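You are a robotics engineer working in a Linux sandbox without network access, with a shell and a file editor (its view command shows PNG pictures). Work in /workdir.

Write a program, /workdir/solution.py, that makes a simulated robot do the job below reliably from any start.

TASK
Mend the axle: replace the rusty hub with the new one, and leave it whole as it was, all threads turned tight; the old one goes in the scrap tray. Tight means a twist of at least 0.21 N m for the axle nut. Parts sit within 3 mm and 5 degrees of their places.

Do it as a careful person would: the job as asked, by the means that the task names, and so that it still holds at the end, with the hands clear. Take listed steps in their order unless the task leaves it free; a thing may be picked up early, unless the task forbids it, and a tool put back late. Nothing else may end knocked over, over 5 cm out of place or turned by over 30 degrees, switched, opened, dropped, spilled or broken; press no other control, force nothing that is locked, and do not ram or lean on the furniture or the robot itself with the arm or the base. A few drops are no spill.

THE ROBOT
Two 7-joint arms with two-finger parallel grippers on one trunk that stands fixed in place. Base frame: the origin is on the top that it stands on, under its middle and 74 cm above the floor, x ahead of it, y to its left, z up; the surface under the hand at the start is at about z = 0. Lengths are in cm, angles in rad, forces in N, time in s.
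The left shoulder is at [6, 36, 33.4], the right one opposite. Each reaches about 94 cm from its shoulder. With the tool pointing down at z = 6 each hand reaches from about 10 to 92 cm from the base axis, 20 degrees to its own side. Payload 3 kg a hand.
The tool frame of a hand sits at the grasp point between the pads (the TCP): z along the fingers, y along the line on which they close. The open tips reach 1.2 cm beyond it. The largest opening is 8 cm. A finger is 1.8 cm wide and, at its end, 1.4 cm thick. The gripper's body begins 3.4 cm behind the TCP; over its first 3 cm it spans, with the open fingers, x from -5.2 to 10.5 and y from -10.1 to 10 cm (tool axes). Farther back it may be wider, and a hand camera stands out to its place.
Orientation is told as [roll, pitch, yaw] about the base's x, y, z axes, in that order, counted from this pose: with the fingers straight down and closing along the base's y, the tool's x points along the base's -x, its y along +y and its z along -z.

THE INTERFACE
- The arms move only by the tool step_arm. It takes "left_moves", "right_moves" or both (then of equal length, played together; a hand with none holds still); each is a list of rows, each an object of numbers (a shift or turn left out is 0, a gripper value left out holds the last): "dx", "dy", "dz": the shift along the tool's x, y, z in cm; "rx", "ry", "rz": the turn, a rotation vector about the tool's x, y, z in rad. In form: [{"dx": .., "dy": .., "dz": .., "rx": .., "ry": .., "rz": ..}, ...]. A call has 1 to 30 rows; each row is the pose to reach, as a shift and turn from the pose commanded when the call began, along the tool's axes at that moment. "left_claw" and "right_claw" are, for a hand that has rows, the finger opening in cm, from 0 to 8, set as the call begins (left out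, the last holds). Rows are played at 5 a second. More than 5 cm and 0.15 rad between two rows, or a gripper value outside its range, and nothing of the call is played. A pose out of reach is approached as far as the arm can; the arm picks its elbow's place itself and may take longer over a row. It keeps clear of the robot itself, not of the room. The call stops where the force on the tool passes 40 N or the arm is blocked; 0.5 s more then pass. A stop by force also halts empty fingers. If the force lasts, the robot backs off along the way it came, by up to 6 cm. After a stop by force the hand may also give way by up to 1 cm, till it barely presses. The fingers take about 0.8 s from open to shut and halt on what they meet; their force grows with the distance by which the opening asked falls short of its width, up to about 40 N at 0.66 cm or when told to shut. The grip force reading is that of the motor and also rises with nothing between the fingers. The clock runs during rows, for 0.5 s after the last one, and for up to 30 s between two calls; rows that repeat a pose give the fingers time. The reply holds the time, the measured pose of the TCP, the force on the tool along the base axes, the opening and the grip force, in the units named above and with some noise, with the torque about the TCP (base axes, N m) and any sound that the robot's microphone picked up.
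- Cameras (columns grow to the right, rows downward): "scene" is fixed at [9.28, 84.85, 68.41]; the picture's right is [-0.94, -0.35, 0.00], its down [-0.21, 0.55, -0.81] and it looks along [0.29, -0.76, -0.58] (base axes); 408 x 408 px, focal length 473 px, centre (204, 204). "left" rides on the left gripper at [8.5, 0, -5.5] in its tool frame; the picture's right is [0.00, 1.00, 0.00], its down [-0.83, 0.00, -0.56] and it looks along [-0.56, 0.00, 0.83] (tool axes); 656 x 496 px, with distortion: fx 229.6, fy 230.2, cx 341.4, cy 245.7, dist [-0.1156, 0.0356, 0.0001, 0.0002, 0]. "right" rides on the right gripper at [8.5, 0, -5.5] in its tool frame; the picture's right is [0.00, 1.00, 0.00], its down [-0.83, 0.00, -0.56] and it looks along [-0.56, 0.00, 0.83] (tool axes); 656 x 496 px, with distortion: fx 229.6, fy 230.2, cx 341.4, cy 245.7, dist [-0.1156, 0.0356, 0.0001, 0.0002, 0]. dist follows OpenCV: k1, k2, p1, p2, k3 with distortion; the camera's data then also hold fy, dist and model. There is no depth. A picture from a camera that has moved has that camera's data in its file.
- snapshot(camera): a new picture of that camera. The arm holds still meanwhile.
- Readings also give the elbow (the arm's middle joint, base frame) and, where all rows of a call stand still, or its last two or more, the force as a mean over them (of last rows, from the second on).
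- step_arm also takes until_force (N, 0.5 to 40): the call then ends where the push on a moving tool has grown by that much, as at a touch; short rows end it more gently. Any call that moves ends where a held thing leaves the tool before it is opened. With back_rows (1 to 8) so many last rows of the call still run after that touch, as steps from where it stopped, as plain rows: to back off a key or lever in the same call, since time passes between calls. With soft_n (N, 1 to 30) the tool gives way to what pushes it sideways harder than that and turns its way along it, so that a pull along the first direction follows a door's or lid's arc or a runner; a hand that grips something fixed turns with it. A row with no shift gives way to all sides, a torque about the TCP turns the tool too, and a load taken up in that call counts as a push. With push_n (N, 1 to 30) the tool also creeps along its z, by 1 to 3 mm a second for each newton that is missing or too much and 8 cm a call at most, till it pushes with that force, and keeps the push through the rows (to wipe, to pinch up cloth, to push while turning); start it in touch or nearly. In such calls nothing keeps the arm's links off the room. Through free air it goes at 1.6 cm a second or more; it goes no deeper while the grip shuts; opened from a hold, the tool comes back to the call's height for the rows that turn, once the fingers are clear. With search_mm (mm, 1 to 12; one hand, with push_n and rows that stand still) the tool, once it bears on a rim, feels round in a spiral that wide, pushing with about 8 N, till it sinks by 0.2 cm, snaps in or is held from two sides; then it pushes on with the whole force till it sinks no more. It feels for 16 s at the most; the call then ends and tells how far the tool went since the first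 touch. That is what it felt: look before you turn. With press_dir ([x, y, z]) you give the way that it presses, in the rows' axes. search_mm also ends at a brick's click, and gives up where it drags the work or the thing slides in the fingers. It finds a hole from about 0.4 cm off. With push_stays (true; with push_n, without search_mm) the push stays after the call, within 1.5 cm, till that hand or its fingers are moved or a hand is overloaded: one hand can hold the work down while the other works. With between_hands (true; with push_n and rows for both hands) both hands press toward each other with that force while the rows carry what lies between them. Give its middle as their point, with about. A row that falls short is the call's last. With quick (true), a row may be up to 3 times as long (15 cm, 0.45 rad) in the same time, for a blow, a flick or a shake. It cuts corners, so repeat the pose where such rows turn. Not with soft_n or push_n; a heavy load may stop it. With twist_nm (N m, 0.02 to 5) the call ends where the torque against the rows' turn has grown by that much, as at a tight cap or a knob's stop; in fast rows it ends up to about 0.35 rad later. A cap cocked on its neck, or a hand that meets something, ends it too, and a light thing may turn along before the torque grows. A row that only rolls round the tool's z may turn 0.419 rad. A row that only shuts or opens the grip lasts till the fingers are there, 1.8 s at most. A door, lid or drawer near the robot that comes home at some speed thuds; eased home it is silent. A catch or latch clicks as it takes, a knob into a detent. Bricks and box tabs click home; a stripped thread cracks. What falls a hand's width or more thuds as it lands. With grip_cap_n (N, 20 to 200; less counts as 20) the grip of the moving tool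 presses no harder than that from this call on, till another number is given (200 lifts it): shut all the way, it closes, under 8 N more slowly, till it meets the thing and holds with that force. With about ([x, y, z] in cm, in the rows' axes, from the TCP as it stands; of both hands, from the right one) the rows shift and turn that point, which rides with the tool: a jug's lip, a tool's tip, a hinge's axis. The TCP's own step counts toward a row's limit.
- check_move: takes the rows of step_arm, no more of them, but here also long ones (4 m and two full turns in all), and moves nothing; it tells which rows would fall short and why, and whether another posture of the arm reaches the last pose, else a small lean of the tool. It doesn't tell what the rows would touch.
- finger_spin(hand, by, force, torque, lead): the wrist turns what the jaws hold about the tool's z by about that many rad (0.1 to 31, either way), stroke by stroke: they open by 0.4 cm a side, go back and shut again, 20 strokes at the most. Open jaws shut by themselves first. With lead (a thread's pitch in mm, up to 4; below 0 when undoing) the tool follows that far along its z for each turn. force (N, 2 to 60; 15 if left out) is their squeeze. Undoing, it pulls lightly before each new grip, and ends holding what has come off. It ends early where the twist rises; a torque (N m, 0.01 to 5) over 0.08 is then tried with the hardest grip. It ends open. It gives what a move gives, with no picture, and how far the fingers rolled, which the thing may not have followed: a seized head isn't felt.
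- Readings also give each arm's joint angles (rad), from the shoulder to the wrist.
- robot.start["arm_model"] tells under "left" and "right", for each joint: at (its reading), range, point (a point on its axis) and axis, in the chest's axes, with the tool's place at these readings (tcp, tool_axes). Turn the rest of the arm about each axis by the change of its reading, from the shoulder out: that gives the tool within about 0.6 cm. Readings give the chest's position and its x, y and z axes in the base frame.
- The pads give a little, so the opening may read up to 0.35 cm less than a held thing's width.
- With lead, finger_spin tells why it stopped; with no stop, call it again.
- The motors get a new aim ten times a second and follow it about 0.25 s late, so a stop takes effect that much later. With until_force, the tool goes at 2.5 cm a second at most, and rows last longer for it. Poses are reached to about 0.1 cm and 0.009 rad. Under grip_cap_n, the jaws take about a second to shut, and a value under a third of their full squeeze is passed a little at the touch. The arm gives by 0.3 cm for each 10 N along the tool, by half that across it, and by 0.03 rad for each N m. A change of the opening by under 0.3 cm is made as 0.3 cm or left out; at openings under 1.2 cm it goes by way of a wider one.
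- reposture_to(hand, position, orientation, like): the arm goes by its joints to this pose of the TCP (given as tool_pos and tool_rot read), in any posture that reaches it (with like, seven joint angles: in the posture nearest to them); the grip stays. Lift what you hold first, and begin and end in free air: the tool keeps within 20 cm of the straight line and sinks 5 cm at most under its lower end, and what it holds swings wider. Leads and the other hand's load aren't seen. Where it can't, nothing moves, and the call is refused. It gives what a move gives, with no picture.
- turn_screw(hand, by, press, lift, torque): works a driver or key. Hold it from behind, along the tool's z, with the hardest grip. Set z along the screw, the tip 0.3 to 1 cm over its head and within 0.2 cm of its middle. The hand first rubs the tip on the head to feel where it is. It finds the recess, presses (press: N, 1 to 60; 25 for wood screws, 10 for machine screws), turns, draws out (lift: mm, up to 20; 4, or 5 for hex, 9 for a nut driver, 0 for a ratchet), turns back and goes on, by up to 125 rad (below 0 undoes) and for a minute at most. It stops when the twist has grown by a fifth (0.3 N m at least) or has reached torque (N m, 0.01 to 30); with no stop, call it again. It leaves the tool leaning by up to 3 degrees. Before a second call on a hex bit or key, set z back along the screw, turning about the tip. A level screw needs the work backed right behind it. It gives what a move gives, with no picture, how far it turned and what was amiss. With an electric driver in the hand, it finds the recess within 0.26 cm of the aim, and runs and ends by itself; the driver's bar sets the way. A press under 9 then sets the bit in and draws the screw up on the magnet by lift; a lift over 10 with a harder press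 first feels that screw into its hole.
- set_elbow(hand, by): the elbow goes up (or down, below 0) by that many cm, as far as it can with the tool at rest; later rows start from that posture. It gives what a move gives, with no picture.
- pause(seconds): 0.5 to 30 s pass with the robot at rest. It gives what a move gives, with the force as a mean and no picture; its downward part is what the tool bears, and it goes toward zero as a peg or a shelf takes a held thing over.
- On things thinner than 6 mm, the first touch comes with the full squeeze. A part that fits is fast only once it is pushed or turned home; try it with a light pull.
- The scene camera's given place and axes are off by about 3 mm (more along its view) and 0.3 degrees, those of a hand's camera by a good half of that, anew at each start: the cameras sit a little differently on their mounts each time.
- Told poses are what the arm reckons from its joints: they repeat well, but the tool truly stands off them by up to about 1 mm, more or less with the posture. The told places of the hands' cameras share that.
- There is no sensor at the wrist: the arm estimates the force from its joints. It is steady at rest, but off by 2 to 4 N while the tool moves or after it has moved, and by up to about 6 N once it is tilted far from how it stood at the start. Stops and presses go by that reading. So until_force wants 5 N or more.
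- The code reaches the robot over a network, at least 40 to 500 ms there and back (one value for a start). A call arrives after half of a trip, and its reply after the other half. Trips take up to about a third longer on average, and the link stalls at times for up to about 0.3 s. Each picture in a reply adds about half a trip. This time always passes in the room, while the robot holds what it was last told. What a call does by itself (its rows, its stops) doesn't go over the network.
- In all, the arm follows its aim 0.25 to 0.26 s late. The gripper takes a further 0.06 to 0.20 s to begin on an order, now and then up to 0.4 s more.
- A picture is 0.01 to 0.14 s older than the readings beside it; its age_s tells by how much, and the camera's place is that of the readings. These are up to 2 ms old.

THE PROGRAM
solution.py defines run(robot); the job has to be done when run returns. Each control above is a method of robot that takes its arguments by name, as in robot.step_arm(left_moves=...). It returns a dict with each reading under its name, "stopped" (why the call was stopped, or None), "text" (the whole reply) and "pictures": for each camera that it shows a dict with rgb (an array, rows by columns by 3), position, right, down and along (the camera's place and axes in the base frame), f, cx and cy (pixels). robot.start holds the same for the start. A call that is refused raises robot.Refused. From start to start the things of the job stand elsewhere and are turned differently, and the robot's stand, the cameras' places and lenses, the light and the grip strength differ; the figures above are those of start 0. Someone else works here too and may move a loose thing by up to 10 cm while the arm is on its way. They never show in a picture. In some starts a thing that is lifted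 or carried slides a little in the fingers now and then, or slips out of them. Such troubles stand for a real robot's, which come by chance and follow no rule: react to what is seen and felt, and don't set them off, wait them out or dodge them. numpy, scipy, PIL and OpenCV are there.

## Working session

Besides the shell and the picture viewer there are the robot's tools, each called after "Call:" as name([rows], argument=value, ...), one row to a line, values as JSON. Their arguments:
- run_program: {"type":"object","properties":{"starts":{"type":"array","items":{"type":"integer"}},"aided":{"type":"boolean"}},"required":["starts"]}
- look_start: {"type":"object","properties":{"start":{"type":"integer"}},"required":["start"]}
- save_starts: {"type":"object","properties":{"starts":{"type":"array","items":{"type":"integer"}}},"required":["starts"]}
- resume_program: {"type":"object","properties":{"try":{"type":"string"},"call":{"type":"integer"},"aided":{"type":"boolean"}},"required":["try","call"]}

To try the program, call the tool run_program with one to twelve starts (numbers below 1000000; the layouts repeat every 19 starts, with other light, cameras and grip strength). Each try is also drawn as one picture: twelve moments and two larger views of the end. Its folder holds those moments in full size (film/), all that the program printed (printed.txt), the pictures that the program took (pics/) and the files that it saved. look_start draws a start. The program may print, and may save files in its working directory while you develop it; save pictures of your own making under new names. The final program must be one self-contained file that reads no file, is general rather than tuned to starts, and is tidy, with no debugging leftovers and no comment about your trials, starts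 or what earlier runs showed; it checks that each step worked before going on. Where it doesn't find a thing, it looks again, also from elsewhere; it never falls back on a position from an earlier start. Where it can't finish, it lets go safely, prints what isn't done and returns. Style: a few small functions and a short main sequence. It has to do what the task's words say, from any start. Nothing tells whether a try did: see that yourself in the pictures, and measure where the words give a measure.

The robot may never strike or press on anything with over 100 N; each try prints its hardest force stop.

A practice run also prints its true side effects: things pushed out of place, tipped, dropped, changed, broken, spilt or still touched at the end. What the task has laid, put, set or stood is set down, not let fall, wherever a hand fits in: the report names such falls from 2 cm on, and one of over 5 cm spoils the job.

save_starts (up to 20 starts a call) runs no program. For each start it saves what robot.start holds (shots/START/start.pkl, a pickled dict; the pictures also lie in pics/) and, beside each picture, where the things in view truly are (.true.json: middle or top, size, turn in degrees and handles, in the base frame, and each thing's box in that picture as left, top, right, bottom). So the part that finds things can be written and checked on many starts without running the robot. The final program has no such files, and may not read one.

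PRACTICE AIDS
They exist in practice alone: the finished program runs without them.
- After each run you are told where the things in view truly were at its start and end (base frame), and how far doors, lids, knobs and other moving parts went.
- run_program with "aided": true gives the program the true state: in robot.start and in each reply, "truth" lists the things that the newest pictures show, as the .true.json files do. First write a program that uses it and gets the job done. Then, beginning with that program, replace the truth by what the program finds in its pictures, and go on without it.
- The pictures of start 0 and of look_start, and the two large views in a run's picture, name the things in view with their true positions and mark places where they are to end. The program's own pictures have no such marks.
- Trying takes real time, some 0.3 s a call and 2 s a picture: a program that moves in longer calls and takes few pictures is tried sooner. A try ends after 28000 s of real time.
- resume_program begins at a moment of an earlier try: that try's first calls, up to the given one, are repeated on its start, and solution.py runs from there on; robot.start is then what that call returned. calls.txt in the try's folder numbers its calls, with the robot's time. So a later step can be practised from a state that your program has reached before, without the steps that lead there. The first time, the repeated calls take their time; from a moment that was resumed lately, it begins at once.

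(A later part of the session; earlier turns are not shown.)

```bash
cd /workdir && cat src/b_move.py
```

```text
# ---------------------------------------------------------------- the arms

WRIST_MIDDLE = -0.785  # of the last joint's range
ROW_KEYS = ("dx", "dy", "dz", "rx", "ry", "rz")


def angles_of(tool):
    """Yaw, lean and roll of a hand's pose."""
    return Rotation.from_matrix(tool[:3, :3] * [-1, 1, -1]).as_euler("xyz")[::-1]


def spaced(first, change, step, turn, scale=1):
    """Three coordinates and three angles at even steps after the first ones, till they have changed by this much."""
    count = max(np.linalg.norm(change[:3] * scale) / step, np.linalg.norm(change[3:]) / turn, 1)
    return np.linspace(first, first + change, int(np.ceil(count)) + 1)[1:]


def between(start, end, step):
    """Poses of the hand on the straight way after start, up to end."""
    first, last = (np.r_[tool[:3, 3], angles_of(tool)] for tool in (start, end))
    change = np.r_[(last - first)[:3], wrapped(last - first)[3:]]
    return [tool_pose(values[:3], *values[3:]) for values in spaced(first, change, step, 0.12)]


class Hand:
    """One arm with its camera, moved by poses in the base frame: pose is the measured one, aimed the commanded."""

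    def __init__(self, robot, side):
        self.robot, self.side, self.sign = robot, side, 1 if side == "left" else -1
        self.shoulder = np.array([6.0, 36.0 * self.sign, 33.4])
        self.rest = tool_pose((32, 60 * self.sign, 48), 0.7 * self.sign)
        self.plain = tool_pose((60, 24 * self.sign, 43), 0)
        self.mount = np.zeros(6)  # how far the camera sits off its told place
        self.white = np.median(robot.start["pictures"][side]["rgb"][450:, 150:500], (0, 1))  # the gripper's body
        self.heard = []
        self.note(robot.start)

    def note(self, reply):
        roll, lean, yaw = reply[f"{self.side}_tool_rot"]
        self.aimed = self.pose = tool_pose(reply[f"{self.side}_tool_pos"], yaw, lean, roll)
        self.opening, self.elbow = reply[f"{self.side}_opening"], np.array(reply[f"{self.side}_elbow"])
        self.joints = np.array(reply[f"{self.side}_joint angles"])
        self.stopped = reply.get("stopped") or ""
        self.heard += [line for line in reply.get("text", "").splitlines() if line.startswith("heard")]

    def look(self):
        picture = self.robot.snapshot(camera=self.side)["pictures"][self.side]
        return View(picture, self.opening, self.mount, self.white / self.white[1])

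    def span(self, points):
        """How far out from the shoulder these points lie."""
        return np.linalg.norm((points - self.shoulder)[..., :2], axis=-1)

    def outside(self, points, lean):
        """How far these points lie outside the space in which the hand works well at this lean."""
        x, y, span = points[..., 0], points[..., 1], self.span(points)
        behind_trunk = (22 + 0.3 * abs(y) - x) * (self.sign * y < 0)
        return np.max([33 - 26 * lean - span, span - 72, behind_trunk], 0).clip(0)

    def yaw_at(self, point, twist=0.0):
        """The hand's yaw at this point with the last joint at this angle."""
        return heading(point - self.shoulder) + self.sign * twist

    def on_edge(self, point, lean):
        """The pose that holds a part, gripped at this lean, level towards the other arm.

        One finger is above the other, so that the part's weight cannot swivel it.
        """
        return tool_pose(point, -self.sign * lean, 0, -self.sign * np.pi / 2)

    def twist_at(self, tool):
        """The last joint's angle at this pose."""
        turn = self.sign * (angles_of(tool)[0] - self.yaw_at(tool[:3, 3]))
        return WRIST_MIDDLE + wrapped(turn - WRIST_MIDDLE)

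    def wrist_at(self, tool):
        """Where the forearm ends at this pose."""
        behind = moved(tool, (0, 0, -21))
        inward = np.cross(tool[:3, 2], np.cross(self.shoulder - behind, tool[:3, 2]))
        return behind + 8.8 * inward / np.linalg.norm(inward)

    def stretch(self, tool):
        return np.linalg.norm(self.wrist_at(tool) - self.shoulder)

    def strain(self, tool):
        """How awkward a pose is.

        The elbow may be folded or stretched, the wrist straight, the hand far round, or the arm close to the robot.
        """
        arm, twist = self.wrist_at(tool) - self.shoulder, self.twist_at(tool)
        reach, outward = self.stretch(tool), arm[:2] / np.linalg.norm(arm[:2])
        slope = np.arcsin(arm[2] / reach) - np.arccos(np.clip((reach ** 2 + 475) / (78.6 * reach), -1, 1)) - 0.21
        bend = tool[:3, 2] @ np.r_[np.sin(slope) * outward, -np.cos(slope)]
        line = np.linspace(self.shoulder, moved(tool, (0, 0, -21)))[:, :2]
        to_trunk, to_other_arm = (np.linalg.norm(line - spot, axis=1).min() for spot in (0, (6, -36 * self.sign)))
        return (0.3 * max(0, 28 - reach, reach - 64) + 6 * max(0, 0.3 - bend) + 3 * max(0, 18 - to_trunk)
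                + max(0, 25 - to_other_arm) + 3 * max(0, abs(twist - WRIST_MIDDLE) - 2.2)
                + 0.5 * abs(twist) + 0.2 * abs(twist - self.joints[6]))

    def balls(self, tool, opening):
        """Centres and radii of balls that cover the fingers, the body, the camera and the wrist."""
        half, wrist = opening / 2, self.wrist_at(tool)
        across = np.cross(UP, wrist - self.shoulder) / self.span(wrist)
        balls = np.array([(0, half + 0.7, 0.3, 0.9), (0, half + 1.0, -1.3, 1.2), (0, half + 1.8, -3, 1.4),
                          (0, 0, -6.2, 2.8), (0, 3.6, -6.2, 2.8), (0, 7.3, -6.2, 2.8), (0, 6.5, -8.5, 3.4),
                          (-3, 0, -5.6, 2.3), (-3, 3.5, -5.6, 2.3), (-3, 7, -5.6, 2.3), (4.5, 0, -6, 2.6),
                          (1.6, 8.7, -4.9, 1.6), (-1.2, 8.7, -4.9, 1.6), (1.6, 5.6, -4.9, 1.6),
                          (8.3, 1.5, -5.7, 2.4), (0, 0, -13, 5.5), (0, 0, -19, 6), (0, 0, -25, 6)])
        balls = np.unique(np.vstack([balls, balls * [1, -1, 1, 1]]), axis=0)
        centres = np.vstack([moved(tool, balls[:, :3]), wrist + np.outer([-8, 0, 8], across)])
        return centres, np.r_[balls[:, 3], 6, 6, 6]

    def route(self, target, step, turn=0.12):
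        """Poses on an arc round the shoulder, up to the target; the hand turns the way that the wrist can."""
        first, last = (np.r_[self.span(tool[:3, 3]), self.yaw_at(tool[:3, 3]), tool[2, 3], angles_of(tool)]
                       for tool in (self.aimed, target))
        change = last - first
        change[1] = wrapped(change[1])
        halfway = change[1] + self.sign * (WRIST_MIDDLE - self.joints[6])
        change[3] = halfway + wrapped(change[3] - halfway)
        return [tool_pose(np.r_[self.shoulder[:2] + span * np.array([np.cos(swing), np.sin(swing)]), z], *angles)
                for span, swing, z, *angles in spaced(first, change, step, turn, [1, max(first[0], last[0]), 1])]

    def moves(self, path):
        rows = [difference(np.eye(4), np.linalg.inv(self.aimed) @ tool) for tool in path]
        return {f"{self.side}_moves": [dict(zip(ROW_KEYS, map(float, row))) for row in rows]}

    def reaches(self, target, above):
        """Whether the arm gets above the target and from there down to it."""
        path = self.route(shifted(target, above * UP), 25, 0.8) + [target]
        return "every row is in reach" in self.robot.check_move(**self.moves(path))["text"]

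    def play(self, path, **options):
        """Play poses as rows. Returns False if the arm stopped on the way."""
        for first in range(0, len(path), 24):
            rows = between(self.aimed, path[first], 4.5) + path[first + 1:first + 24]
            if len(rows) > 28:
                raise Setback("the arm did not get there")
            self.note(self.robot.step_arm(**self.moves(rows), **options))
            if "left the tool" in self.stopped:
                raise Setback("it slipped out of the fingers")
            if self.stopped:
                return False
            if np.linalg.norm(difference(self.pose, rows[-1])[:3]) < 0.25:
                self.aimed = blend(rows[-1], self.pose, 0.3)
        return True

    def go(self, *stations, step=4.0, slack=1.5):
        """Move through free air."""
        path = [tool for a, b in zip((self.aimed,) + stations, stations) for tool in between(a, b, step)]
        if not self.play(path + path[-1:]):
            raise Setback(f"the arm was stopped ({self.stopped})")
        if np.linalg.norm(difference(self.pose, stations[-1])[:3]) > slack:
            raise Setback("the arm did not get there")

    def aim(self, target):
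        """Go to a pose close by, as exactly as the arm can."""
        for slack in (0.07, 0.11, 0.11):
            if np.linalg.norm(difference(self.pose, target) * [1, 1, 0.3, 4, 4, 2]) > slack:
                self.go(target, step=1.0, slack=0.7)

    def raise_elbow(self):
        """Bring the elbow back up if it has swung out to a side."""
        sideways = np.cross(UP, self.wrist_at(self.pose) - self.shoulder)
        if abs((self.elbow - self.shoulder) @ sideways) > 9 * np.linalg.norm(sideways):
            self.note(self.robot.set_elbow(hand=self.side, by=20))

    def tangled(self):
        return abs(self.joints[2]) > 1.4 or abs(self.joints[4]) > 1.9

    def untangle(self):
        """Take a plain posture high above the table, at a place where the upper arm stands straight up."""
        self.rise(max(self.plain[2, 3] - self.pose[2, 3], 0.1), step=4.0)
        with suppress(Setback):
            self.go(*self.route(self.plain, 4.0))
        with suppress(self.robot.Refused):
            self.note(self.robot.reposture_to(hand=self.side, position=self.plain[:3, 3].tolist(),
                                              orientation=[0, 0, 0], like=[0, 0, 0, 1.8, 0, 1.35, 0]))

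    def back_off(self, shift):
        """Let go of something high above the table, draw back by this shift and go to rest."""
        self.jaws(8)
        self.go(shifted(self.aimed, shift), slack=np.inf)
        self.go(*self.route(self.rest, 4.0))

    def rise(self, height, step=2.0):
        """Go straight up by this much, or as far as the arm reaches."""
        self.go(shifted(self.aimed, height * UP), step=step, slack=np.inf)

    def feel(self, height, step=0.3):
        """Go straight up or down to this height, or till something is in the way. Returns True in that case."""
        path = between(self.aimed, shifted(self.aimed, (height - self.aimed[2, 3]) * UP), step)
        return not self.play(path + path[-1:], until_force=8)

    def press(self, force, rows=2, **options):
        """Push straight down with this force."""
        down = self.pose[:3, :3].T @ -UP
        self.play([self.aimed] * rows, push_n=force, press_dir=[float(v) for v in down], **options)
        self.aimed = self.pose

    def jaws(self, opening):
        if abs(min(opening, 8) - self.opening) > 0.3:
            self.play([self.aimed], **{f"{self.side}_claw": float(min(opening, 8))})

    def spin(self, way, goal, **options):
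        """Turn the nut between the fingers some way down (1) or up (-1) its thread. Returns True at the goal."""
        self.note(self.robot.finger_spin(hand=self.side, by=25 * way, force=30, lead=1.5 * way, **options))
        if self.stopped and goal not in self.stopped:
            raise Setback(f"it does not turn as it should ({self.stopped})")
        return bool(self.stopped)

    def tug(self):
        """Grip and pull lightly. Returns True if the thing comes along, else lets go of it."""
        start = self.aimed
        self.jaws(0)
        if not self.feel(start[2, 3] + 0.8, 0.1):
            return True
        self.jaws(self.opening + 1.6)
        self.aim(start)
        return False
```

```bash
cd /workdir && cat src/c_bench.py
```

```text
# ---------------------------------------------------------------- what is where

Part = namedtuple("Part", "seat grip height lean either_way")
HUB = Part(seat=6.2, grip=4.75, height=5.2, lean=0.65, either_way=False)  # the lean keeps the palm off the axle
PARTS = {"cap": Part(11.5, 2.7, 4.4, 0.0, False), "nut": Part(12.3, 1.4, 1.4, 0.0, False),
         "spacer": Part(11.4, 1.38, 0.9, 0.0, True), "rusty hub": HUB._replace(either_way=True), "new hub": HUB}
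LEAST_MATCH = {"cap": 0.42, "nut": 0.47, "spacer": 0.42, "rusty hub": 0.3, "new hub": 0.4, "tray": 0.5}
AXLE_TIP, THREAD_START, TRAY_FLOOR = 15.2, 13.3, 0.4
LEANS = (-0.4, 0.9)  # as far as the hand can lean close to the table
TABLE = grid(np.arange(0, 80, 0.5), np.arange(-55, 70, 0.5), [0.0])


def middle(name, place):
    return moved(place, max(solid.high for solid in SHAPES[name].solids) / 2 * UP)


def hull(name, place, count=None):
    """Points on the corners of a thing, or of its first so many solids."""
    return moved(place, np.vstack([corners(solid) for solid in SHAPES[name].solids[:count]]))


def radius_of(name):
    return np.ptp(hull(name, pose())[:, 0]) / 2


def width(name, grip):
    """How wide a part is between the fingers, when it lies like this in the hand's frame."""
    return np.ptp(hull(name, grip, 1)[:, 1])


def gripped(name, grip, opening):
    """Whether the fingers have the opening that goes with this grip."""
    return abs(opening - width(name, grip)) < 0.4 + 0.11 * width(name, grip)


def resting(name, place, spot):
    """A thing that is turned like this, let down with its middle over the spot."""
    return shifted(place, spot - np.r_[middle(name, place)[:2], hull(name, place)[:, 2].min()])


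def tilt_of(place):
    return np.arccos(np.clip(place[2, 2], -1, 1))


def upright(place):
    return tilt_of(place) < 0.12


def propped(place):
    """Whether a part that is turned like this needs something to lean on."""
    return abs(np.sin(2 * tilt_of(place))) > 0.24


def upended(name, place):
    return place @ pose(2 * middle(name, pose()), (np.pi, 0, 0))


def levelled(name, place):
    """A thing turned about its middle till it stands or lies level, the way it would tip."""
    tilt, axis = np.pi / 2 * np.digitize(tilt_of(place), (1.2, 1.95)), np.cross(UP, place[:3, 2])
    level = pose(turn=(tilt - tilt_of(place)) * axis / max(np.linalg.norm(axis), 1e-9)) @ place
    level = shifted(level, middle(name, place) - middle(name, level))
    return upended(name, level) if tilt > 2 and name == "spacer" else level


def settled(name, place):
    """How a part comes to rest when it is let go on a level top."""
    return resting(name, levelled(name, place), np.r_[middle(name, place)[:2], hull(name, place)[:, 2].min()])


def rests(name):
    """The ways in which a thing may lie, each with its middle over the origin."""
    ways = [pose(turn=yaw * UP) for yaw in np.arange(0, SHAPES[name].period + 0.01, 0.13)]
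    tilts = [(0.25, 8), (0.5, 12), (0.8, 12), (np.pi / 2, 24)]
    if name == "cap" or "hub" in name:
        tilts.append((np.pi, 1))
    if name in PARTS:
        ways += [pose(turn=yaw * UP) @ pose(turn=(0, tilt, 0)) for tilt, count in tilts for yaw in around(count)]
    return [resting(name, way, np.zeros(3)) for way in ways]


def lean_for(name, tilt):
    """How far the hand may have to lean to take a part that was let go at this tilt."""
    return PARTS[name].lean if tilt < 0.6 else LEANS[1]


def closing_lines(name, place):
    """The directions in which the fingers can close on a part: across its axis, or else on its ends."""
    axis, slope = place[:3, 2], np.sin(tilt_of(place))
    if slope < (0.7 if "hub" in name else 0.12):
        period = 0 if name == "rusty hub" and axis[2] < 0 else SHAPES[name].period
        lines = ring(1, 0, np.arange(0, 6.28, period or np.pi / 8)) @ place[:3, :3].T
        return lines if "hub" in name else lines * [1, 1, 0]
    across = np.cross(UP, axis) / slope
    return [across, -across] + [axis, -axis] * int(slope > 0.97 and name in ("nut", "spacer"))


def grasps(name, place):
    """The hand's poses for taking a part, and their merits.

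    The best are those from which it can be fitted at once, then those from which it can be turned most nearly upright.
    """
    part, tilt, axis, tools, merits = PARTS[name], tilt_of(place), place[:3, 2], [], []
    along = part.grip if tilt < np.pi / 2 else max(part.height - part.grip - 0.45, 0)
    point = moved(place, (part.height / 2 if np.sin(tilt) > 0.65 and "hub" not in name else along) * UP)
    bottom, period = hull(name, place)[:, 2].min(), np.pi if part.either_way or "hub" in name else 2 * np.pi
    for line in closing_lines(name, place):
        plumb = tool_pose(point, heading(line) - np.pi / 2, 0, np.arcsin(line[2]))
        ahead = np.arctan2(-axis @ plumb[:3, 0], -axis @ plumb[:3, 2])
        fitting = np.clip(wrapped(part.lean + ahead, period), *LEANS)
        for lean in (fitting, *np.linspace(*LEANS, 6)):
            tip = 1.2 * np.cos(lean) + 0.9 * abs(np.sin(lean))
            tools.append(shifted(plumb @ pose(turn=(0, lean, 0)), max(0, bottom + tip + 0.18 - point[2]) * UP))
            askew = abs(wrapped(lean - ahead - np.mean(LEANS), period)) - np.ptp(LEANS) / 2
            askew = np.pi / 2 if abs(line @ axis) > 0.5 else max(askew, 0)
            merits.append(-8 * askew - 4 * (abs(wrapped(lean - ahead - part.lean, period)) > 0.001) - 5 * abs(line[2]))
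    return tools, merits - np.max(merits)


class Bench(dict):
    """The places of the things of the job, by name, and the room around them."""

    room = None

    def others(self, *names):
        return {name: place for name, place in self.items() if name not in names}

    def over_axle(self, point, within=2.0):
        return "axle" in self and np.hypot(*(point - self["axle"][:3, 3])[:2]) < within and point[2] > HUB.seat - 0.5

    def on_axle(self, name):
        return self.over_axle(middle(name, self[name]))

    def stack(self):
        return ["axle"] + [name for name in PARTS if name in self and self.on_axle(name)]

    def seat(self, name):
        return self["axle"] @ pose(PARTS[name].seat * UP)

    def seated(self, name):
        return np.linalg.norm(difference(self[name], self.seat(name))[:3]) < 0.3 and upright(self[name])

    def in_tray(self, name):
        points = moved(np.linalg.inv(self["tray"]), hull(name, self[name]))
        return abs(points[:, :2]).max() < 9.2 and points[:, 2].min() < 1

    def hidden(self, name, eye):
        """Whether the other things hide most of a part from the eye."""
        return unhidden(skin_of(name, self[name]), eye, self.others(name)).mean() < 0.5

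    def ledges(self, name):
        """Where a thing can come to lie: on the bare table, on the other things and along the axle."""
        things, spots = self.others(name), [TABLE[self.room.bare_around(TABLE) > 0.5]]
        if name not in PARTS:
            return spots[0]
        for other, place in things.items():
            for solid in SHAPES[other].solids:
                if solid.radius > 2 and solid.bore < 0:
                    steps = np.arange(-solid.radius - 1.5, solid.radius + 1.6, 0.5)
                    top = moved(place, grid(steps, steps, [solid.high]))
                    spots.append(top[distance_to({other: place}, top) < 1.5])
        spots, half, steps = np.concatenate(spots), PARTS[name].height / 2, np.arange(-1.2, 1.3, 0.4)
        threaded = moved(self["axle"], grid(steps, steps, np.arange(PARTS[name].seat, AXLE_TIP + 0.1, 0.3)))
        return np.vstack([spots[distance_to(things, spots + half * UP) > 0.8 * half], threaded])

    def possible(self, name, place):
        """Whether a thing can lie like this: borne by the table or the other things, and sunk into none of them."""
        points, core, others = hull(name, place), middle(name, place), self.others(name)
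        gap, height = distance_to(others, points).min(), points[:, 2].min()
        borne = gap < 0.8 or (height < 0.6 and not propped(place))
        free = abs(place[2, 2]) > 0.99 or distance_to(others, core[None])[0] > 0.35 * PARTS[name].height
        return min(gap, height) > -0.45 and (self.over_axle(core) or (borne and free))

    def refine(self, name, place, views, reach):
        """Move a thing from this place to where it matches the pictures. Returns how well it does, and the place."""
        things, steps = self | {name: place}, np.arange(-reach, reach + 0.01, 0.125)
        shifts, spread = grid(steps, steps, [0.0]), (0.3, 0.08, 0.0)
        if not upright(place):
            spread = (0.3, 0.3, 0.1 if propped(place) else 0.01)
        elif self.over_axle(place[:3, 3], 0.5):
            shifts, spread = grid([0.0], [0.0], steps), (0.1, 0.2, 0.03)
            things[name] = best_turn(name, things, views)
        things[name] = best_shift(name, things, views, shifts)
        things[name] = best_turn(name, things, views)
        things |= fit([name], things, views, spread)
        match = edge_share(name, things, views) * min(colour_share(name, things[name], views) / 0.5, 1)
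        match -= max(0, shows_through(name, things[name], self.others(name), views) - 0.3)
        return match, things[name] if propped(things[name]) else levelled(name, things[name])

    def measure(self, name, views, reach):
        """Correct a thing's place from pictures. Returns False if it isn't within reach of where it was."""
        match, place = self.refine(name, self[name], views, reach)
        if match < (0.28 if upright(place) else 0.17):
            return False
        self[name] = place
        return True

    def measure_axle(self, view, *without):
        """Correct the axle's place for the arm's present posture."""
        self.update(fit([name for name in self.stack() if name not in without], self, [view], (0.08, 0.02, 0.0)))

    def guesses(self, name, views, last, tried):
        """Untried spots where these pictures suggest a missing thing, the likeliest first."""
        spots, ways = self.ledges(name), rests(name)
        around_it, within = ring(radius_of(name) + 2, 0, around(8)), ring(radius_of(name) / 2, 0.5, around(8))
        scores, counts = np.zeros((2, len(spots)))
        for view in views:
            ground = Room.open_ground(view, self)
            seen = self.room.in_sight(spots, view.eye) & (share([view.read(ground, spots[:, None] + around_it)]) > 0.4)
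            likely = seen & (colour_share(name, ways[0], [view], spots) > 0.1)
            if likely.any():
                strange = 1 - share([view.read(ground, spots[likely, None] + within)])
                scores[likely] += np.max([matches(name, way, spots[likely], [view]) for way in ways], 0) * (1 + strange)
            counts += seen
        scores *= (1 + np.exp(-np.linalg.norm((spots - last)[:, :2], axis=1) / 12)) / (counts + 0.5)
        for spot in spots[np.argsort(-scores)[:np.sum(scores > 0.2)]]:
            if all(np.hypot(*(spot - other)[:2]) > 2.5 for other in tried):
                tried.append(spot)
                yield spot

    def stands_out(self, name, place, views):
        """How much of a thing at this place shows its colour where no other thing could show it."""
        layers = [view.layers[SHAPES[name].colour] & ~Room.open_ground(view, self).astype(bool) for view in views]
        return share([view.read(layer, skin_of(name, place)) for view, layer in zip(views, layers)])

    def recognise(self, name, near, views):
        """Work out how a missing thing would lie near this point. Returns how well that matches, and the place."""
        spots = self.ledges(name)
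        spots = spots[np.linalg.norm((spots - near)[:, :2], axis=1) < 3]
        spots = (spots[:, None] + grid([0, 0.25], [0, 0.25], [0])).reshape(-1, 3)
        likely = search(name, rests(name), spots, views) if len(spots) else []
        guesses = [guess for guess in likely if not propped(guess)][:5]
        for guess in guesses[:1] + [guess for guess in likely if propped(guess)][:2]:
            loose = fit([name], self | {name: guess}, views, (1, 1, 0.2), reaches=radius_of(name) * np.r_[4, 3, 2, 1])
            guesses += [loose[name]] + [upended(name, loose[name])] * ("hub" in name)
        match, place = 0, None
        for guess in guesses:
            score, guess = self.refine(name, guess, views, 0.25)
            if name == "nut" and side_match(name, guess, views) < 0:
                guess = upended(name, guess)
            score += side_match(name, guess, views) + 0.2 * self.stands_out(name, guess, views)
            score += 0.12 * (name == "cap" and lying(guess)) - 0.08 * propped(guess)
            score -= 0.25 * (name in PARTS and not self.possible(name, guess))
            if score > match:
                match, place = score, guess
        return match, place
```

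```bash
cd /workdir && cat src/d_job.py
```

```text
# ---------------------------------------------------------------- the job

CAMERA = (8.5, 0, -5.5)  # in the hand's frame
LOOK_LEAN = 0.6  # at this lean the camera looks straight down
LOOKOUTS = [(48, 45, 0.2), (50, 20, -0.3), (45, -12, -0.8), (26, 5, -1.0), (30, 30, -0.2)]  # x, y, yaw; left hand
SLACK = 2.8  # how much wider than a part the fingers open for it
TIGHT = 0.4  # N m
MEETING = (38, 0, 40)  # where one hand passes a part to the other
SPINS, TRIES = 6, 16


class Job:
    """The steps that the hands take on the bench. One hand works at a time while the other rests."""

    def __init__(self, robot):
        self.robot, self.bench = robot, Bench()
        self.hands = [Hand(robot, "left"), Hand(robot, "right")]
        self.hand, self.held, self.grip = self.hands[0], None, None  # grip: the held part's pose in the hand
        self.studs = 0.0  # how the old hub was turned on the axle
        self.loose = set()  # which of the nut and the cap have been undone
        self.misses = []  # poses at which the last grasps failed

    # ------------------------------------------------------------ getting about

    def clearance(self, tool, things, shifts=np.zeros((1, 3))):
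        """How far the hand and its load keep from everything, at this pose moved by each of the shifts."""
        points, radii = self.hand.balls(tool, min(self.hand.opening + SLACK * bool(self.held), 8))
        floor = (points[:, 2] - radii + 1.0).min() + shifts[:, 2]
        if self.held:
            load = hull(self.held, tool @ self.grip)[::2]
            points, radii = np.vstack([points, load]), np.r_[radii, np.zeros(len(load))]
        points = points + shifts[:, None]
        gaps = np.minimum(distance_to(things, points), self.bench.room.gap(points) - 1) - radii
        gaps[(gaps < 0) & (radii > 0) & (radii < 1.3)] *= 3  # the fingers' balls have no room to spare
        return np.minimum(gaps.min(1), 3 * floor)

    def travel(self, target):
        """Go to the target, as low as the things in between allow. Close to them the hand feels its way down."""
        hand, things, lifts = self.hand, self.bench.others(self.held), np.arange(0, 32, 0.5)
        if hand.tangled() and not self.held:
            hand.untangle()
        path = [hand.aimed] + hand.route(target, 1.5)
        gaps = np.array([self.clearance(tool, things, lifts[:, None] * UP) for tool in path])
        need = lifts[np.argmax(gaps >= np.minimum(1.3, gaps.max(1, keepdims=True)), 1)]
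        apart = abs(np.arange(len(path)) - np.arange(len(path))[:, None])
        arch = (ndimage.maximum_filter1d(need, 3) - 2.0 * apart).max(1)
        raised, stride = [shifted(tool, lift * UP) for tool, lift in zip(path, arch)], 1 if self.held else 2
        ending = [shifted(target, lift * UP) for lift in sorted({arch[-1], need[-1]}, reverse=True)]
        hand.go(*raised[stride * (arch[0] == 0):-1:stride], *ending, step=3.5)
        hand.raise_elbow()
        if need[-1] and hand.feel(target[2, 3], 0.45):
            raise Setback("the hand met something")

    def choose(self, poses, least, ignore=(), above=0.0, merits=repeat(0)):
        """The roomiest and handiest of these poses that has this clearance and is reached from above."""
        rated = []
        for tool, merit in zip(poses, merits):
            gap = self.clearance(tool, self.bench.others(*ignore), np.arange(0, above + 1, 2)[:, None] * UP).min()
            misses = sum(np.linalg.norm(difference(tool, miss) * [1, 1, 1, 4, 4, 4]) < 2 for miss in self.misses)
            if gap > least and misses < 2:
                rated.append((merit + min(gap, 2.5) + 4 * min(gap, 0) - self.hand.strain(tool) - 2 * misses, tool))
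        rated.sort(key=lambda item: -item[0])
        return next((tool for _, tool in rated[:12] if self.hand.reaches(tool, above)), None)

    def hands_for(self, point, lean, favoured):
        """Both hands, the better one for working at this point and lean ahead of the other."""
        return sorted(self.hands, key=lambda hand: hand.outside(point, lean) - 2 * (hand is favoured))

    def fitter(self, name):
        """The hand that takes this part off the axle or puts it on."""
        return min(self.hands, key=lambda hand: hand.outside(self.bench["axle"][:3, 3], PARTS[name].lean))

    def use(self, hand):
        """Go on with this hand."""
        if hand is not self.hand:
            self.travel(self.hand.rest)
            self.hand = hand
        if not hand.mount.any():
            self.calibrate()

    # ------------------------------------------------------------ looking

    def look_from(self, poses):
        """A list with a picture from the best of these poses; it is empty if the hand doesn't get there."""
        tool = self.choose(poses, 1.0)
        with suppress(Setback):
            if tool is not None:
                self.travel(tool)
                return [self.hand.look()]
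        return []

    def look_down(self, point, height):
        """A picture from straight above a point, in a list."""
        for hand, lift in product(self.hands_for(point, LOOK_LEAN, self.hand), (height, height + 8, height + 16)):
            self.use(hand)
            views = self.look_from([tool_pose(point + [2.5 * np.cos(yaw), 2.5 * np.sin(yaw), lift], yaw, LOOK_LEAN)
                                    for yaw in hand.yaw_at(point, np.arange(-2.4, 1.7, 0.4))])
            if views:
                return views
        return []

    def look_round(self, point, radius):
        """Slanting pictures of something this big from three sides."""
        self.use(self.hands_for(point, 0.2, self.hand)[0])
        views = []
        for twist in (1.2, -0.7, -2.6)[::1 if self.hand.joints[6] > WRIST_MIDDLE else -1]:
            for back, size in ((4, 1), (0, 1), (8, 1.7), (0, 1.7), (-4, 1.7), (2, 2.6)):
                tools = [tool_pose(point + moved(pose(turn=yaw * UP), (-back, 0, (7 + radius) * size)), yaw)
                         for yaw in self.hand.yaw_at(point, twist + np.array([-0.5, 0, 0.5]))]
                view = self.look_from(tool for tool in tools if self.hand.stretch(tool) > 22
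                                      and self.bench.room.in_sight(point, moved(tool, CAMERA)))
                views += view
                if view:
                    break
        for offset in ring(7, 0, around(3)) if len(views) < 2 else ():
            views += self.look_down(point + offset, 7 + radius)
        return views

    def look_around(self, shift):
        """Pictures of the table from high above."""
        hand, views = self.hand, []
        for x, y, yaw in LOOKOUTS:
            tool = tool_pose((x + shift, y * hand.sign, 36), yaw * hand.sign, LOOK_LEAN)
            if self.bench.room:
                views += self.look_from([tool]) or self.look_from([shifted(tool, 8 * UP)])
            elif hand.reaches(tool, 0):
                hand.go(*hand.route(tool, 4.0))
                views.append(hand.look())
        return views

    def survey(self):
        """Find the axle, the new hub and the tray, and map the rest."""
        bench, views = self.bench, []
        wanted = {"rusty hub": [pose(HUB.seat * UP)], "new hub": [pose()], "tray": rests("tray")}
        self.hands[1].go(self.hands[1].rest)
        for shift in (0, -5, 5):
            views = self.look_around(shift)
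            for name in wanted.keys() - bench.keys():
                match, place = bench.refine(name, search(name, wanted[name], TABLE, views)[0], views, 0.5)
                if match > LEAST_MATCH[name]:
                    bench[name] = place
            if len(bench) == len(wanted):
                break
        else:
            raise GiveUp(f"not found: {', '.join(wanted.keys() - bench.keys())}")
        bench["rusty hub"][2, 3] = HUB.seat
        bench["axle"] = shifted(bench["rusty hub"], -HUB.seat * UP)
        bench["axle"] = best_turn("axle", bench, views)
        bench.update({name: bench.seat(name) for name in ("spacer", "nut", "cap")})
        bench.room = Room(views, bench)
        self.studs = heading(bench["rusty hub"][:3, 0]) - heading(bench["axle"][:3, 0])

    def calibrate(self):
        """Look at the axle from several sides, which tells its place and how the camera sits on the hand."""
        bench, views = self.bench, []
        above = bench["axle"][:3, 3] + 21 * UP
        for twist, lean in ((0, 0.55), (1.2, 0), (-2.0, 0), (-1.0, 0), (0, 0)):
            self.travel(tool_pose(above, self.hand.yaw_at(above, twist), lean))
            views.append(self.hand.look())
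        places = fit(bench.stack(), bench, views, (0.5, 0.07, 0.0), [0.17] * 3 + [0.003] * 3)
        if edge_share("axle", bench | places, views) < 0.3:
            self.hand.mount[:] = 0
            raise Setback("the axle could not be measured")
        bench.update(places)

    def measure_grip(self, view):
        """See how the held part sits in the fingers. Returns False if it is far from how it was taken."""
        name, things = self.held, self.bench | {self.held: self.hand.pose @ self.grip}
        things[name] = best_shift(name, things, [view], grid([0.0], [0.0], np.arange(-0.9, 0.5, 0.05)))
        things |= fit([name], things, [view], (0.1, 0.15, 0.03))
        seen = edge_share(name, things, [view]) > 0.3
        if seen:
            self.grip = np.linalg.inv(self.hand.pose) @ things[name]
        self.bench[name] = self.hand.pose @ self.grip
        return seen

    def check(self, name, turned_over=False):
        """Look whether a thing is where it should be; search for it if it isn't, or may lie otherwise."""
        if turned_over or name not in self.bench or not self.bench.measure(name, [self.hand.look()], 1.0):
            self.find(name)

    def find(self, name):
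        """Search for a thing that has fallen or was moved: first near its last place, then all over the table."""
        bench, tried, best, sure = self.bench, [], (LEAST_MATCH[name], None), LEAST_MATCH[name] + 0.12
        last = bench.pop(name, self.hand.pose)[:3, 3] * [1, 1, 0]
        for hand, shift in ((None, 0), (self.hands[0], 0), (self.hands[1], 0), (self.hands[0], 5)):
            self.use(hand or self.hand)
            self.hand.jaws(8)
            views = self.look_around(shift) if hand else self.look_down(last, 26)
            for spot in islice(bench.guesses(name, views, last, [] if shift else tried), 3):
                close = self.look_round(spot + middle(name, pose()), radius_of(name))
                if len(close) > 1:
                    best = max(best, bench.recognise(name, spot, close), key=lambda item: item[0])
                if best[0] > sure:
                    break
            if best[0] > (LEAST_MATCH[name] if hand else sure):
                bench[name] = best[1]
                return
        raise GiveUp(f"the {name} was not found")

    # ------------------------------------------------------------ handling

    def plan_grasp(self, name):
        """Take the hand that gets at a part with the most room to spare. Returns its pose for the grasp."""
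        bench = self.bench
        hands = self.hands_for(bench[name][:3, 3], lean_for(name, tilt_of(bench[name])), self.fitter(name))
        tools, merits = grasps(name, bench[name])
        for least, hand in product((0.1, -0.8, -3.5), hands):
            self.use(hand)
            hand.jaws(2 * radius_of(name) + SLACK)
            tool = self.choose(tools, least, bench.stack() if bench.on_axle(name) else [name], 8, merits)
            if tool is not None:
                return tool
        raise Setback("no hand can get at it")

    def reach_for(self, name):
        """Bring the open fingers around a part, correcting by sight on the way."""
        tool = self.plan_grasp(name)
        self.misses.append(tool)
        bench, hand, on_axle = self.bench, self.hand, self.bench.on_axle(name)
        hover = max(hull(name, bench[name])[:, 2].max(), AXLE_TIP * on_axle) + 3.2 - tool[2, 3]
        hand.jaws(width(name, np.linalg.inv(tool) @ bench[name]) + SLACK)
        for height in (hover, 0):
            if height:
                self.travel(shifted(tool, height * UP))
            elif hand.feel(tool[2, 3], 0.45) and hand.pose[2, 3] > tool[2, 3] + 0.3:
                raise Setback("the fingers met something")
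            view = hand.look()
            if on_axle:
                bench.measure_axle(view)
            reach = 1.5 if height and not on_axle else 0.5
            if not bench.hidden(name, view.eye) and not bench.measure(name, [view], reach):
                raise Setback("it is no longer there")
            tool = min(grasps(name, bench[name])[0], key=lambda other: np.linalg.norm(difference(tool, other)[3:]))
            hand.aim(shifted(tool, height * UP))

    def take(self, name):
        """Grip a part and lift it clear; the nut is unscrewed."""
        self.reach_for(name)
        bench, hand = self.bench, self.hand
        grip = np.linalg.inv(hand.pose) @ bench[name]
        self.loose |= {name} & {"nut", "cap"}
        if name == "nut" and bench.over_axle(bench[name][:3, 3], 0.5) and upright(bench[name]):
            self.unscrew()
        else:
            hand.jaws(0)
        if not gripped(name, grip, hand.opening):
            raise Setback("the fingers did not get hold of it")
        self.held, self.grip, self.misses = name, grip, []
        if bench.on_axle(name):
            hand.rise(1.0, step=0.15)
        self.lift()

    def unscrew(self):
        """Turn the nut off its thread. Near the thread's end, a light pull tells whether it is free."""
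        hand, top = self.hand, THREAD_START + PARTS["nut"].grip
        hand.jaws(4.5)
        for _ in range(SPINS):
            if (hand.pose[2, 3] > top - 0.3 and hand.tug()) or hand.spin(-1, "come off"):
                return
        raise Setback("it does not come off its thread")

    def tighten(self):
        """Turn the held nut down its thread till it is tight."""
        self.held, self.bench["nut"] = None, self.bench.seat("nut")
        if not any(self.hand.spin(1, "rose to the torque", torque=TIGHT) for _ in range(SPINS)):
            raise Setback("it does not get tight")

    def lift(self):
        """Raise the held part straight up, off the axle or the table."""
        self.bench[self.held] = self.hand.pose @ self.grip
        clear = AXLE_TIP + 1.3 - hull(self.held, self.bench[self.held])[:, 2].min()
        self.hand.rise(max(clear, 0.1) if self.bench.on_axle(self.held) else 1.5)

    def tilt_at(self, lean):
        """The held part's tilt at this lean of the hand."""
        tilt = tilt_of(tool_pose((0, 0, 0), 0, lean) @ self.grip)
        return min(tilt, np.pi - tilt) if PARTS[self.held].either_way else tilt

    def can_grasp(self, name, place):
        """Whether one of the best grasps would be easy with the part at this place."""
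        tools = [tool for tool, merit in zip(*grasps(name, place)) if merit > -0.5]
        return any(min(hand.strain(tool) for hand in self.hands) < 3
                   and self.clearance(tool, self.bench.others(name))[0] > 0.3 for tool in tools)

    def carry(self, groups, height, ignore=()):
        """Bring the held part above the best place in the first group that has one. Returns that place.

        A group holds places with their merits.
        """
        for group in groups:
            places, merits = zip(*group)
            tool = self.choose(places @ np.linalg.inv(self.grip), -0.3, [self.held, *ignore], height, merits)
            if tool is not None:
                self.travel(shifted(tool, height * UP))
                return tool @ self.grip
        raise Setback("the hand cannot get to its place")

    def release(self):
        """Open the fingers and raise them till they are above everything around them."""
        if self.held:
            self.bench[self.held], self.held = self.hand.pose @ self.grip, None
        self.hand.jaws(self.hand.opening + 1.6)
        lifts = np.arange(0, 20, 0.5)
        below = self.hand.pose[:3, 3] + grid([-3, 0, 3], [-3, 0, 3], [-2.8]) + lifts[:, None, None] * UP
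        blocked = (distance_to(self.bench, below).min(1) < 0.3) | (below[:, 0, 2] < 0)
        self.hand.rise(lifts[blocked].max(initial=0) + 0.5)

    def set_down(self, spot=None):
        """Put the held part down on this spot, or else on a free one, as upright as the hand can turn it."""
        name, hand, toppled = self.held, self.hand, not upright(self.bench[self.held])
        righted = min(np.linspace(*LEANS, 131), key=lambda lean: self.tilt_at(lean) + 0.1 * abs(lean))
        goal = self.carry((self.places(lean, spot) for lean in np.linspace(righted, angles_of(hand.pose)[1], 3)), 1.5)
        self.measure_grip(hand.look())
        hand.aim(shifted(goal, 1.2 * UP) @ np.linalg.inv(self.grip))
        if not hand.feel(hand.pose[2, 3] - 2.5, 0.2):
            raise Setback("it did not come to stand")
        self.release()
        self.bench[name] = settled(name, shifted(goal, (self.bench[name] - goal)[:3, 3] * [1, 1, 0]))
        self.check(name, turned_over=toppled and upright(self.bench[name]))

    def places(self, lean, spot):
        """The ways to put the held part down at this lean of the hand, on this spot or a free one, with merits."""
        name, tilt = self.held, self.tilt_at(lean)
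        spots = self.free_spots(max(lean, lean_for(name, tilt))) if spot is None else [(spot, 0)]
        for (spot, merit), yaw in product(spots, around(16)):
            place = resting(name, tool_pose(spot, yaw, lean) @ self.grip, spot)
            yield place, merit + 6 * (tilt > 0.6 and self.can_grasp(name, settled(name, place)))

    def free_spots(self, lean):
        """The best spots on the table for handling the held part at this lean, with their merits."""
        name, bench, axle = self.held, self.bench, self.bench["axle"][:3, 3]
        spots = TABLE[::7][bench.room.bare_around(TABLE[::7]) > radius_of(name) + 3]
        spots = spots[distance_to(bench.others(name), spots) > radius_of(name) + 3]
        gaps = [self.clearance(tool_pose(axle + PARTS[name].grip * UP, yaw, lean), bench.others(name), spots - axle)
                for yaw in around(8)]
        merit = np.minimum(np.sort(gaps, 0)[-5:], 2.5).sum(0) + 0.5 * np.minimum(bench.room.bare_around(spots), 12)
        merit += 0.5 * np.minimum(bench.room.gap(spots + 24 * UP), 18) - 0.12 * np.linalg.norm(spots - axle, axis=1)
        merit += np.minimum(spots[:, 0] - 24 - 8 * lean, 0)
        for hand in (self.hand, self.fitter(name)):
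            merit += np.minimum(hand.span(spots), 38) - np.maximum(hand.span(spots), 68 - 10 * lean)
            merit -= 5 * hand.outside(spots, lean)
        for _ in range(10):
            best = merit.argmax()
            yield spots[best], merit[best]
            merit[np.linalg.norm(spots - spots[best], axis=1) < 5] = -np.inf

    def turn_over(self, name):
        """Right an upturned hub: one hand holds it out sideways, and the other takes it by its top."""
        for hand in self.hands:
            self.use(hand)
        self.take(name)
        giver, taker = self.hand, self.hands[self.hand is self.hands[0]]
        self.travel(giver.on_edge(MEETING, np.arctan2(-self.grip[0, 2], self.grip[2, 2])))
        self.measure_grip(giver.look())
        try:
            self.hand, self.held = taker, None
            self.reach_across(name)
        except (Setback, self.robot.Refused):
            self.hand, self.held = giver, name
            taker.back_off(10 * self.bench[name][:3, 2])
            raise
        self.held, self.grip = name, np.linalg.inv(taker.pose) @ self.bench[name]
        giver.back_off(-10 * self.bench[name][:3, 2])
        self.set_down()

    def reach_across(self, name):
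        """Grip the hub that the other hand holds out, with the fingers between its studs."""
        bench, hand = self.bench, self.hand
        tool = hand.on_edge(moved(bench[name], (HUB.grip + 8) * UP), HUB.lean)
        hand.jaws(8)
        hand.go(*hand.route(tool, 4.0))
        for gap in (4, 0):
            if not bench.measure(name, [hand.look()], 0.5):
                raise Setback("it is no longer there")
            tools = [bench[name] @ tool_pose((HUB.grip + gap) * UP, turn * np.pi / 2, HUB.lean) for turn in range(4)]
            hand.go(min(tools, key=lambda other: np.linalg.norm(difference(tool, other)[3:])), step=1.0)
        hand.jaws(0)
        if not gripped(name, np.linalg.inv(hand.pose) @ bench[name], hand.opening):
            raise Setback("the fingers did not get hold of it")

    def slide_on(self, name, depth):
        """Bring the held part down over the axle till its underside is at this height."""
        bench, hand = self.bench, self.hand
        turns = np.arange(4) * np.pi / 2 + self.studs if name == "new hub" else around(16)
        goals = [(bench["axle"] @ pose(depth * UP, turn * UP), 0) for turn in turns]
        goal, view = self.carry([goals], AXLE_TIP + 1.3 - depth, bench.stack()), hand.look()
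        if not self.measure_grip(view):
            raise Setback("it sits askew in the fingers")
        bench.measure_axle(view, name)
        goal[:3, 3] = moved(bench["axle"], depth * UP)
        tool = goal @ np.linalg.inv(self.grip)
        hand.aim(shifted(tool, (AXLE_TIP + 0.6 - depth) * UP))
        hand.feel(tool[2, 3] - 0.5)
        if hand.pose[2, 3] > tool[2, 3] + 0.3:
            hand.press(9, search_mm=4)
        if hand.pose[2, 3] > tool[2, 3] + 0.9:
            raise Setback("it does not go onto the axle")

    def press_home(self):
        """Press the held cap till it clicks."""
        for force in (20, 30):
            self.hand.press(force, rows=8)
            if "snap" in " ".join(self.hand.heard):
                return
        raise Setback("it does not click home")

    def recover(self, name, afresh=False):
        """After a setback: put down what the hand still holds, draw back, and see where the part is."""
        hand = self.hand
        lost = self.held and ("left the tool" in hand.stopped or not gripped(name, self.grip, hand.opening))
        if self.held and not lost:
            self.lift()
        else:
            self.release()
        if afresh:
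            hand.untangle()
        if self.held:
            self.set_down()
        if lost or afresh:
            self.find(name)
        else:
            self.check(name)

    def withdraw(self):
        """Put down whatever the hand still holds, here if nowhere else, and leave the work."""
        if self.held:
            with suppress(GiveUp, Setback, self.robot.Refused):
                self.recover(self.held)
        with suppress(Setback, self.robot.Refused):
            if self.held:
                self.hand.feel(1.0)
                self.release()
            self.hand.rise(max(26 - self.hand.pose[2, 3], 0.1))

    # ------------------------------------------------------------ the steps; each says whether it is done

    def take_off(self, name):
        if self.bench[name][2, 3] > 0.3 or not upright(self.bench[name]):
            self.take(name)
            self.set_down()
        return self.bench[name][2, 3] <= 0.3 and upright(self.bench[name])

    def scrap(self, name):
        self.look_down(self.bench["tray"][:3, 3], 22)
        self.check("tray")
        if self.bench.in_tray(name):
            return True
        self.take(name)
        self.set_down(moved(self.bench["tray"], TRAY_FLOOR * UP))
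        return False

    def put_on(self, name):
        if self.bench.seated(name) and name not in self.loose:
            return True
        if name == "new hub" and tilt_of(self.bench[name]) > np.pi / 2:
            self.turn_over(name)
        self.take(name)
        if self.hand is not self.fitter(name) or self.tilt_at(PARTS[name].lean) > 0.15:
            self.set_down()
            return False
        self.hand.heard.clear()
        self.slide_on(name, THREAD_START if name == "nut" else PARTS[name].seat)
        if name == "cap":
            self.press_home()
        if name == "nut":
            self.tighten()
        self.loose.discard(name)
        self.release()
        self.check(name)
        return self.bench.seated(name)

    def keep_at(self, step, name):
        """Do a step; after a setback let go, look where the part is and do it again."""
        setbacks, pending = [], False
        for _ in range(TRIES):
            try:
                if pending:
                    self.recover(name, afresh=setbacks.count(setbacks[-1]) > 1)
                pending = False
                if step(name):
                    return
            except (Setback, self.robot.Refused) as setback:
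                print(f"{name}: {setback}")
                setbacks, pending = setbacks + [str(setback)], True
        raise GiveUp("it did not work in several tries")


def run(robot):
    job = Job(robot)
    steps = [(job.take_off, "cap"), (job.take_off, "nut"), (job.take_off, "spacer"), (job.scrap, "rusty hub"),
             (job.put_on, "new hub"), (job.put_on, "spacer"), (job.put_on, "nut"), (job.put_on, "cap")]
    try:
        job.survey()
        while steps:
            job.keep_at(*steps[0])
            steps.pop(0)
        print("The axle is mended.")
    except (GiveUp, Setback, robot.Refused) as reason:
        print(f"Stopped: {reason}. Not done:", ", ".join(f"{step.__name__} {name}" for step, name in steps))
    job.withdraw()
```

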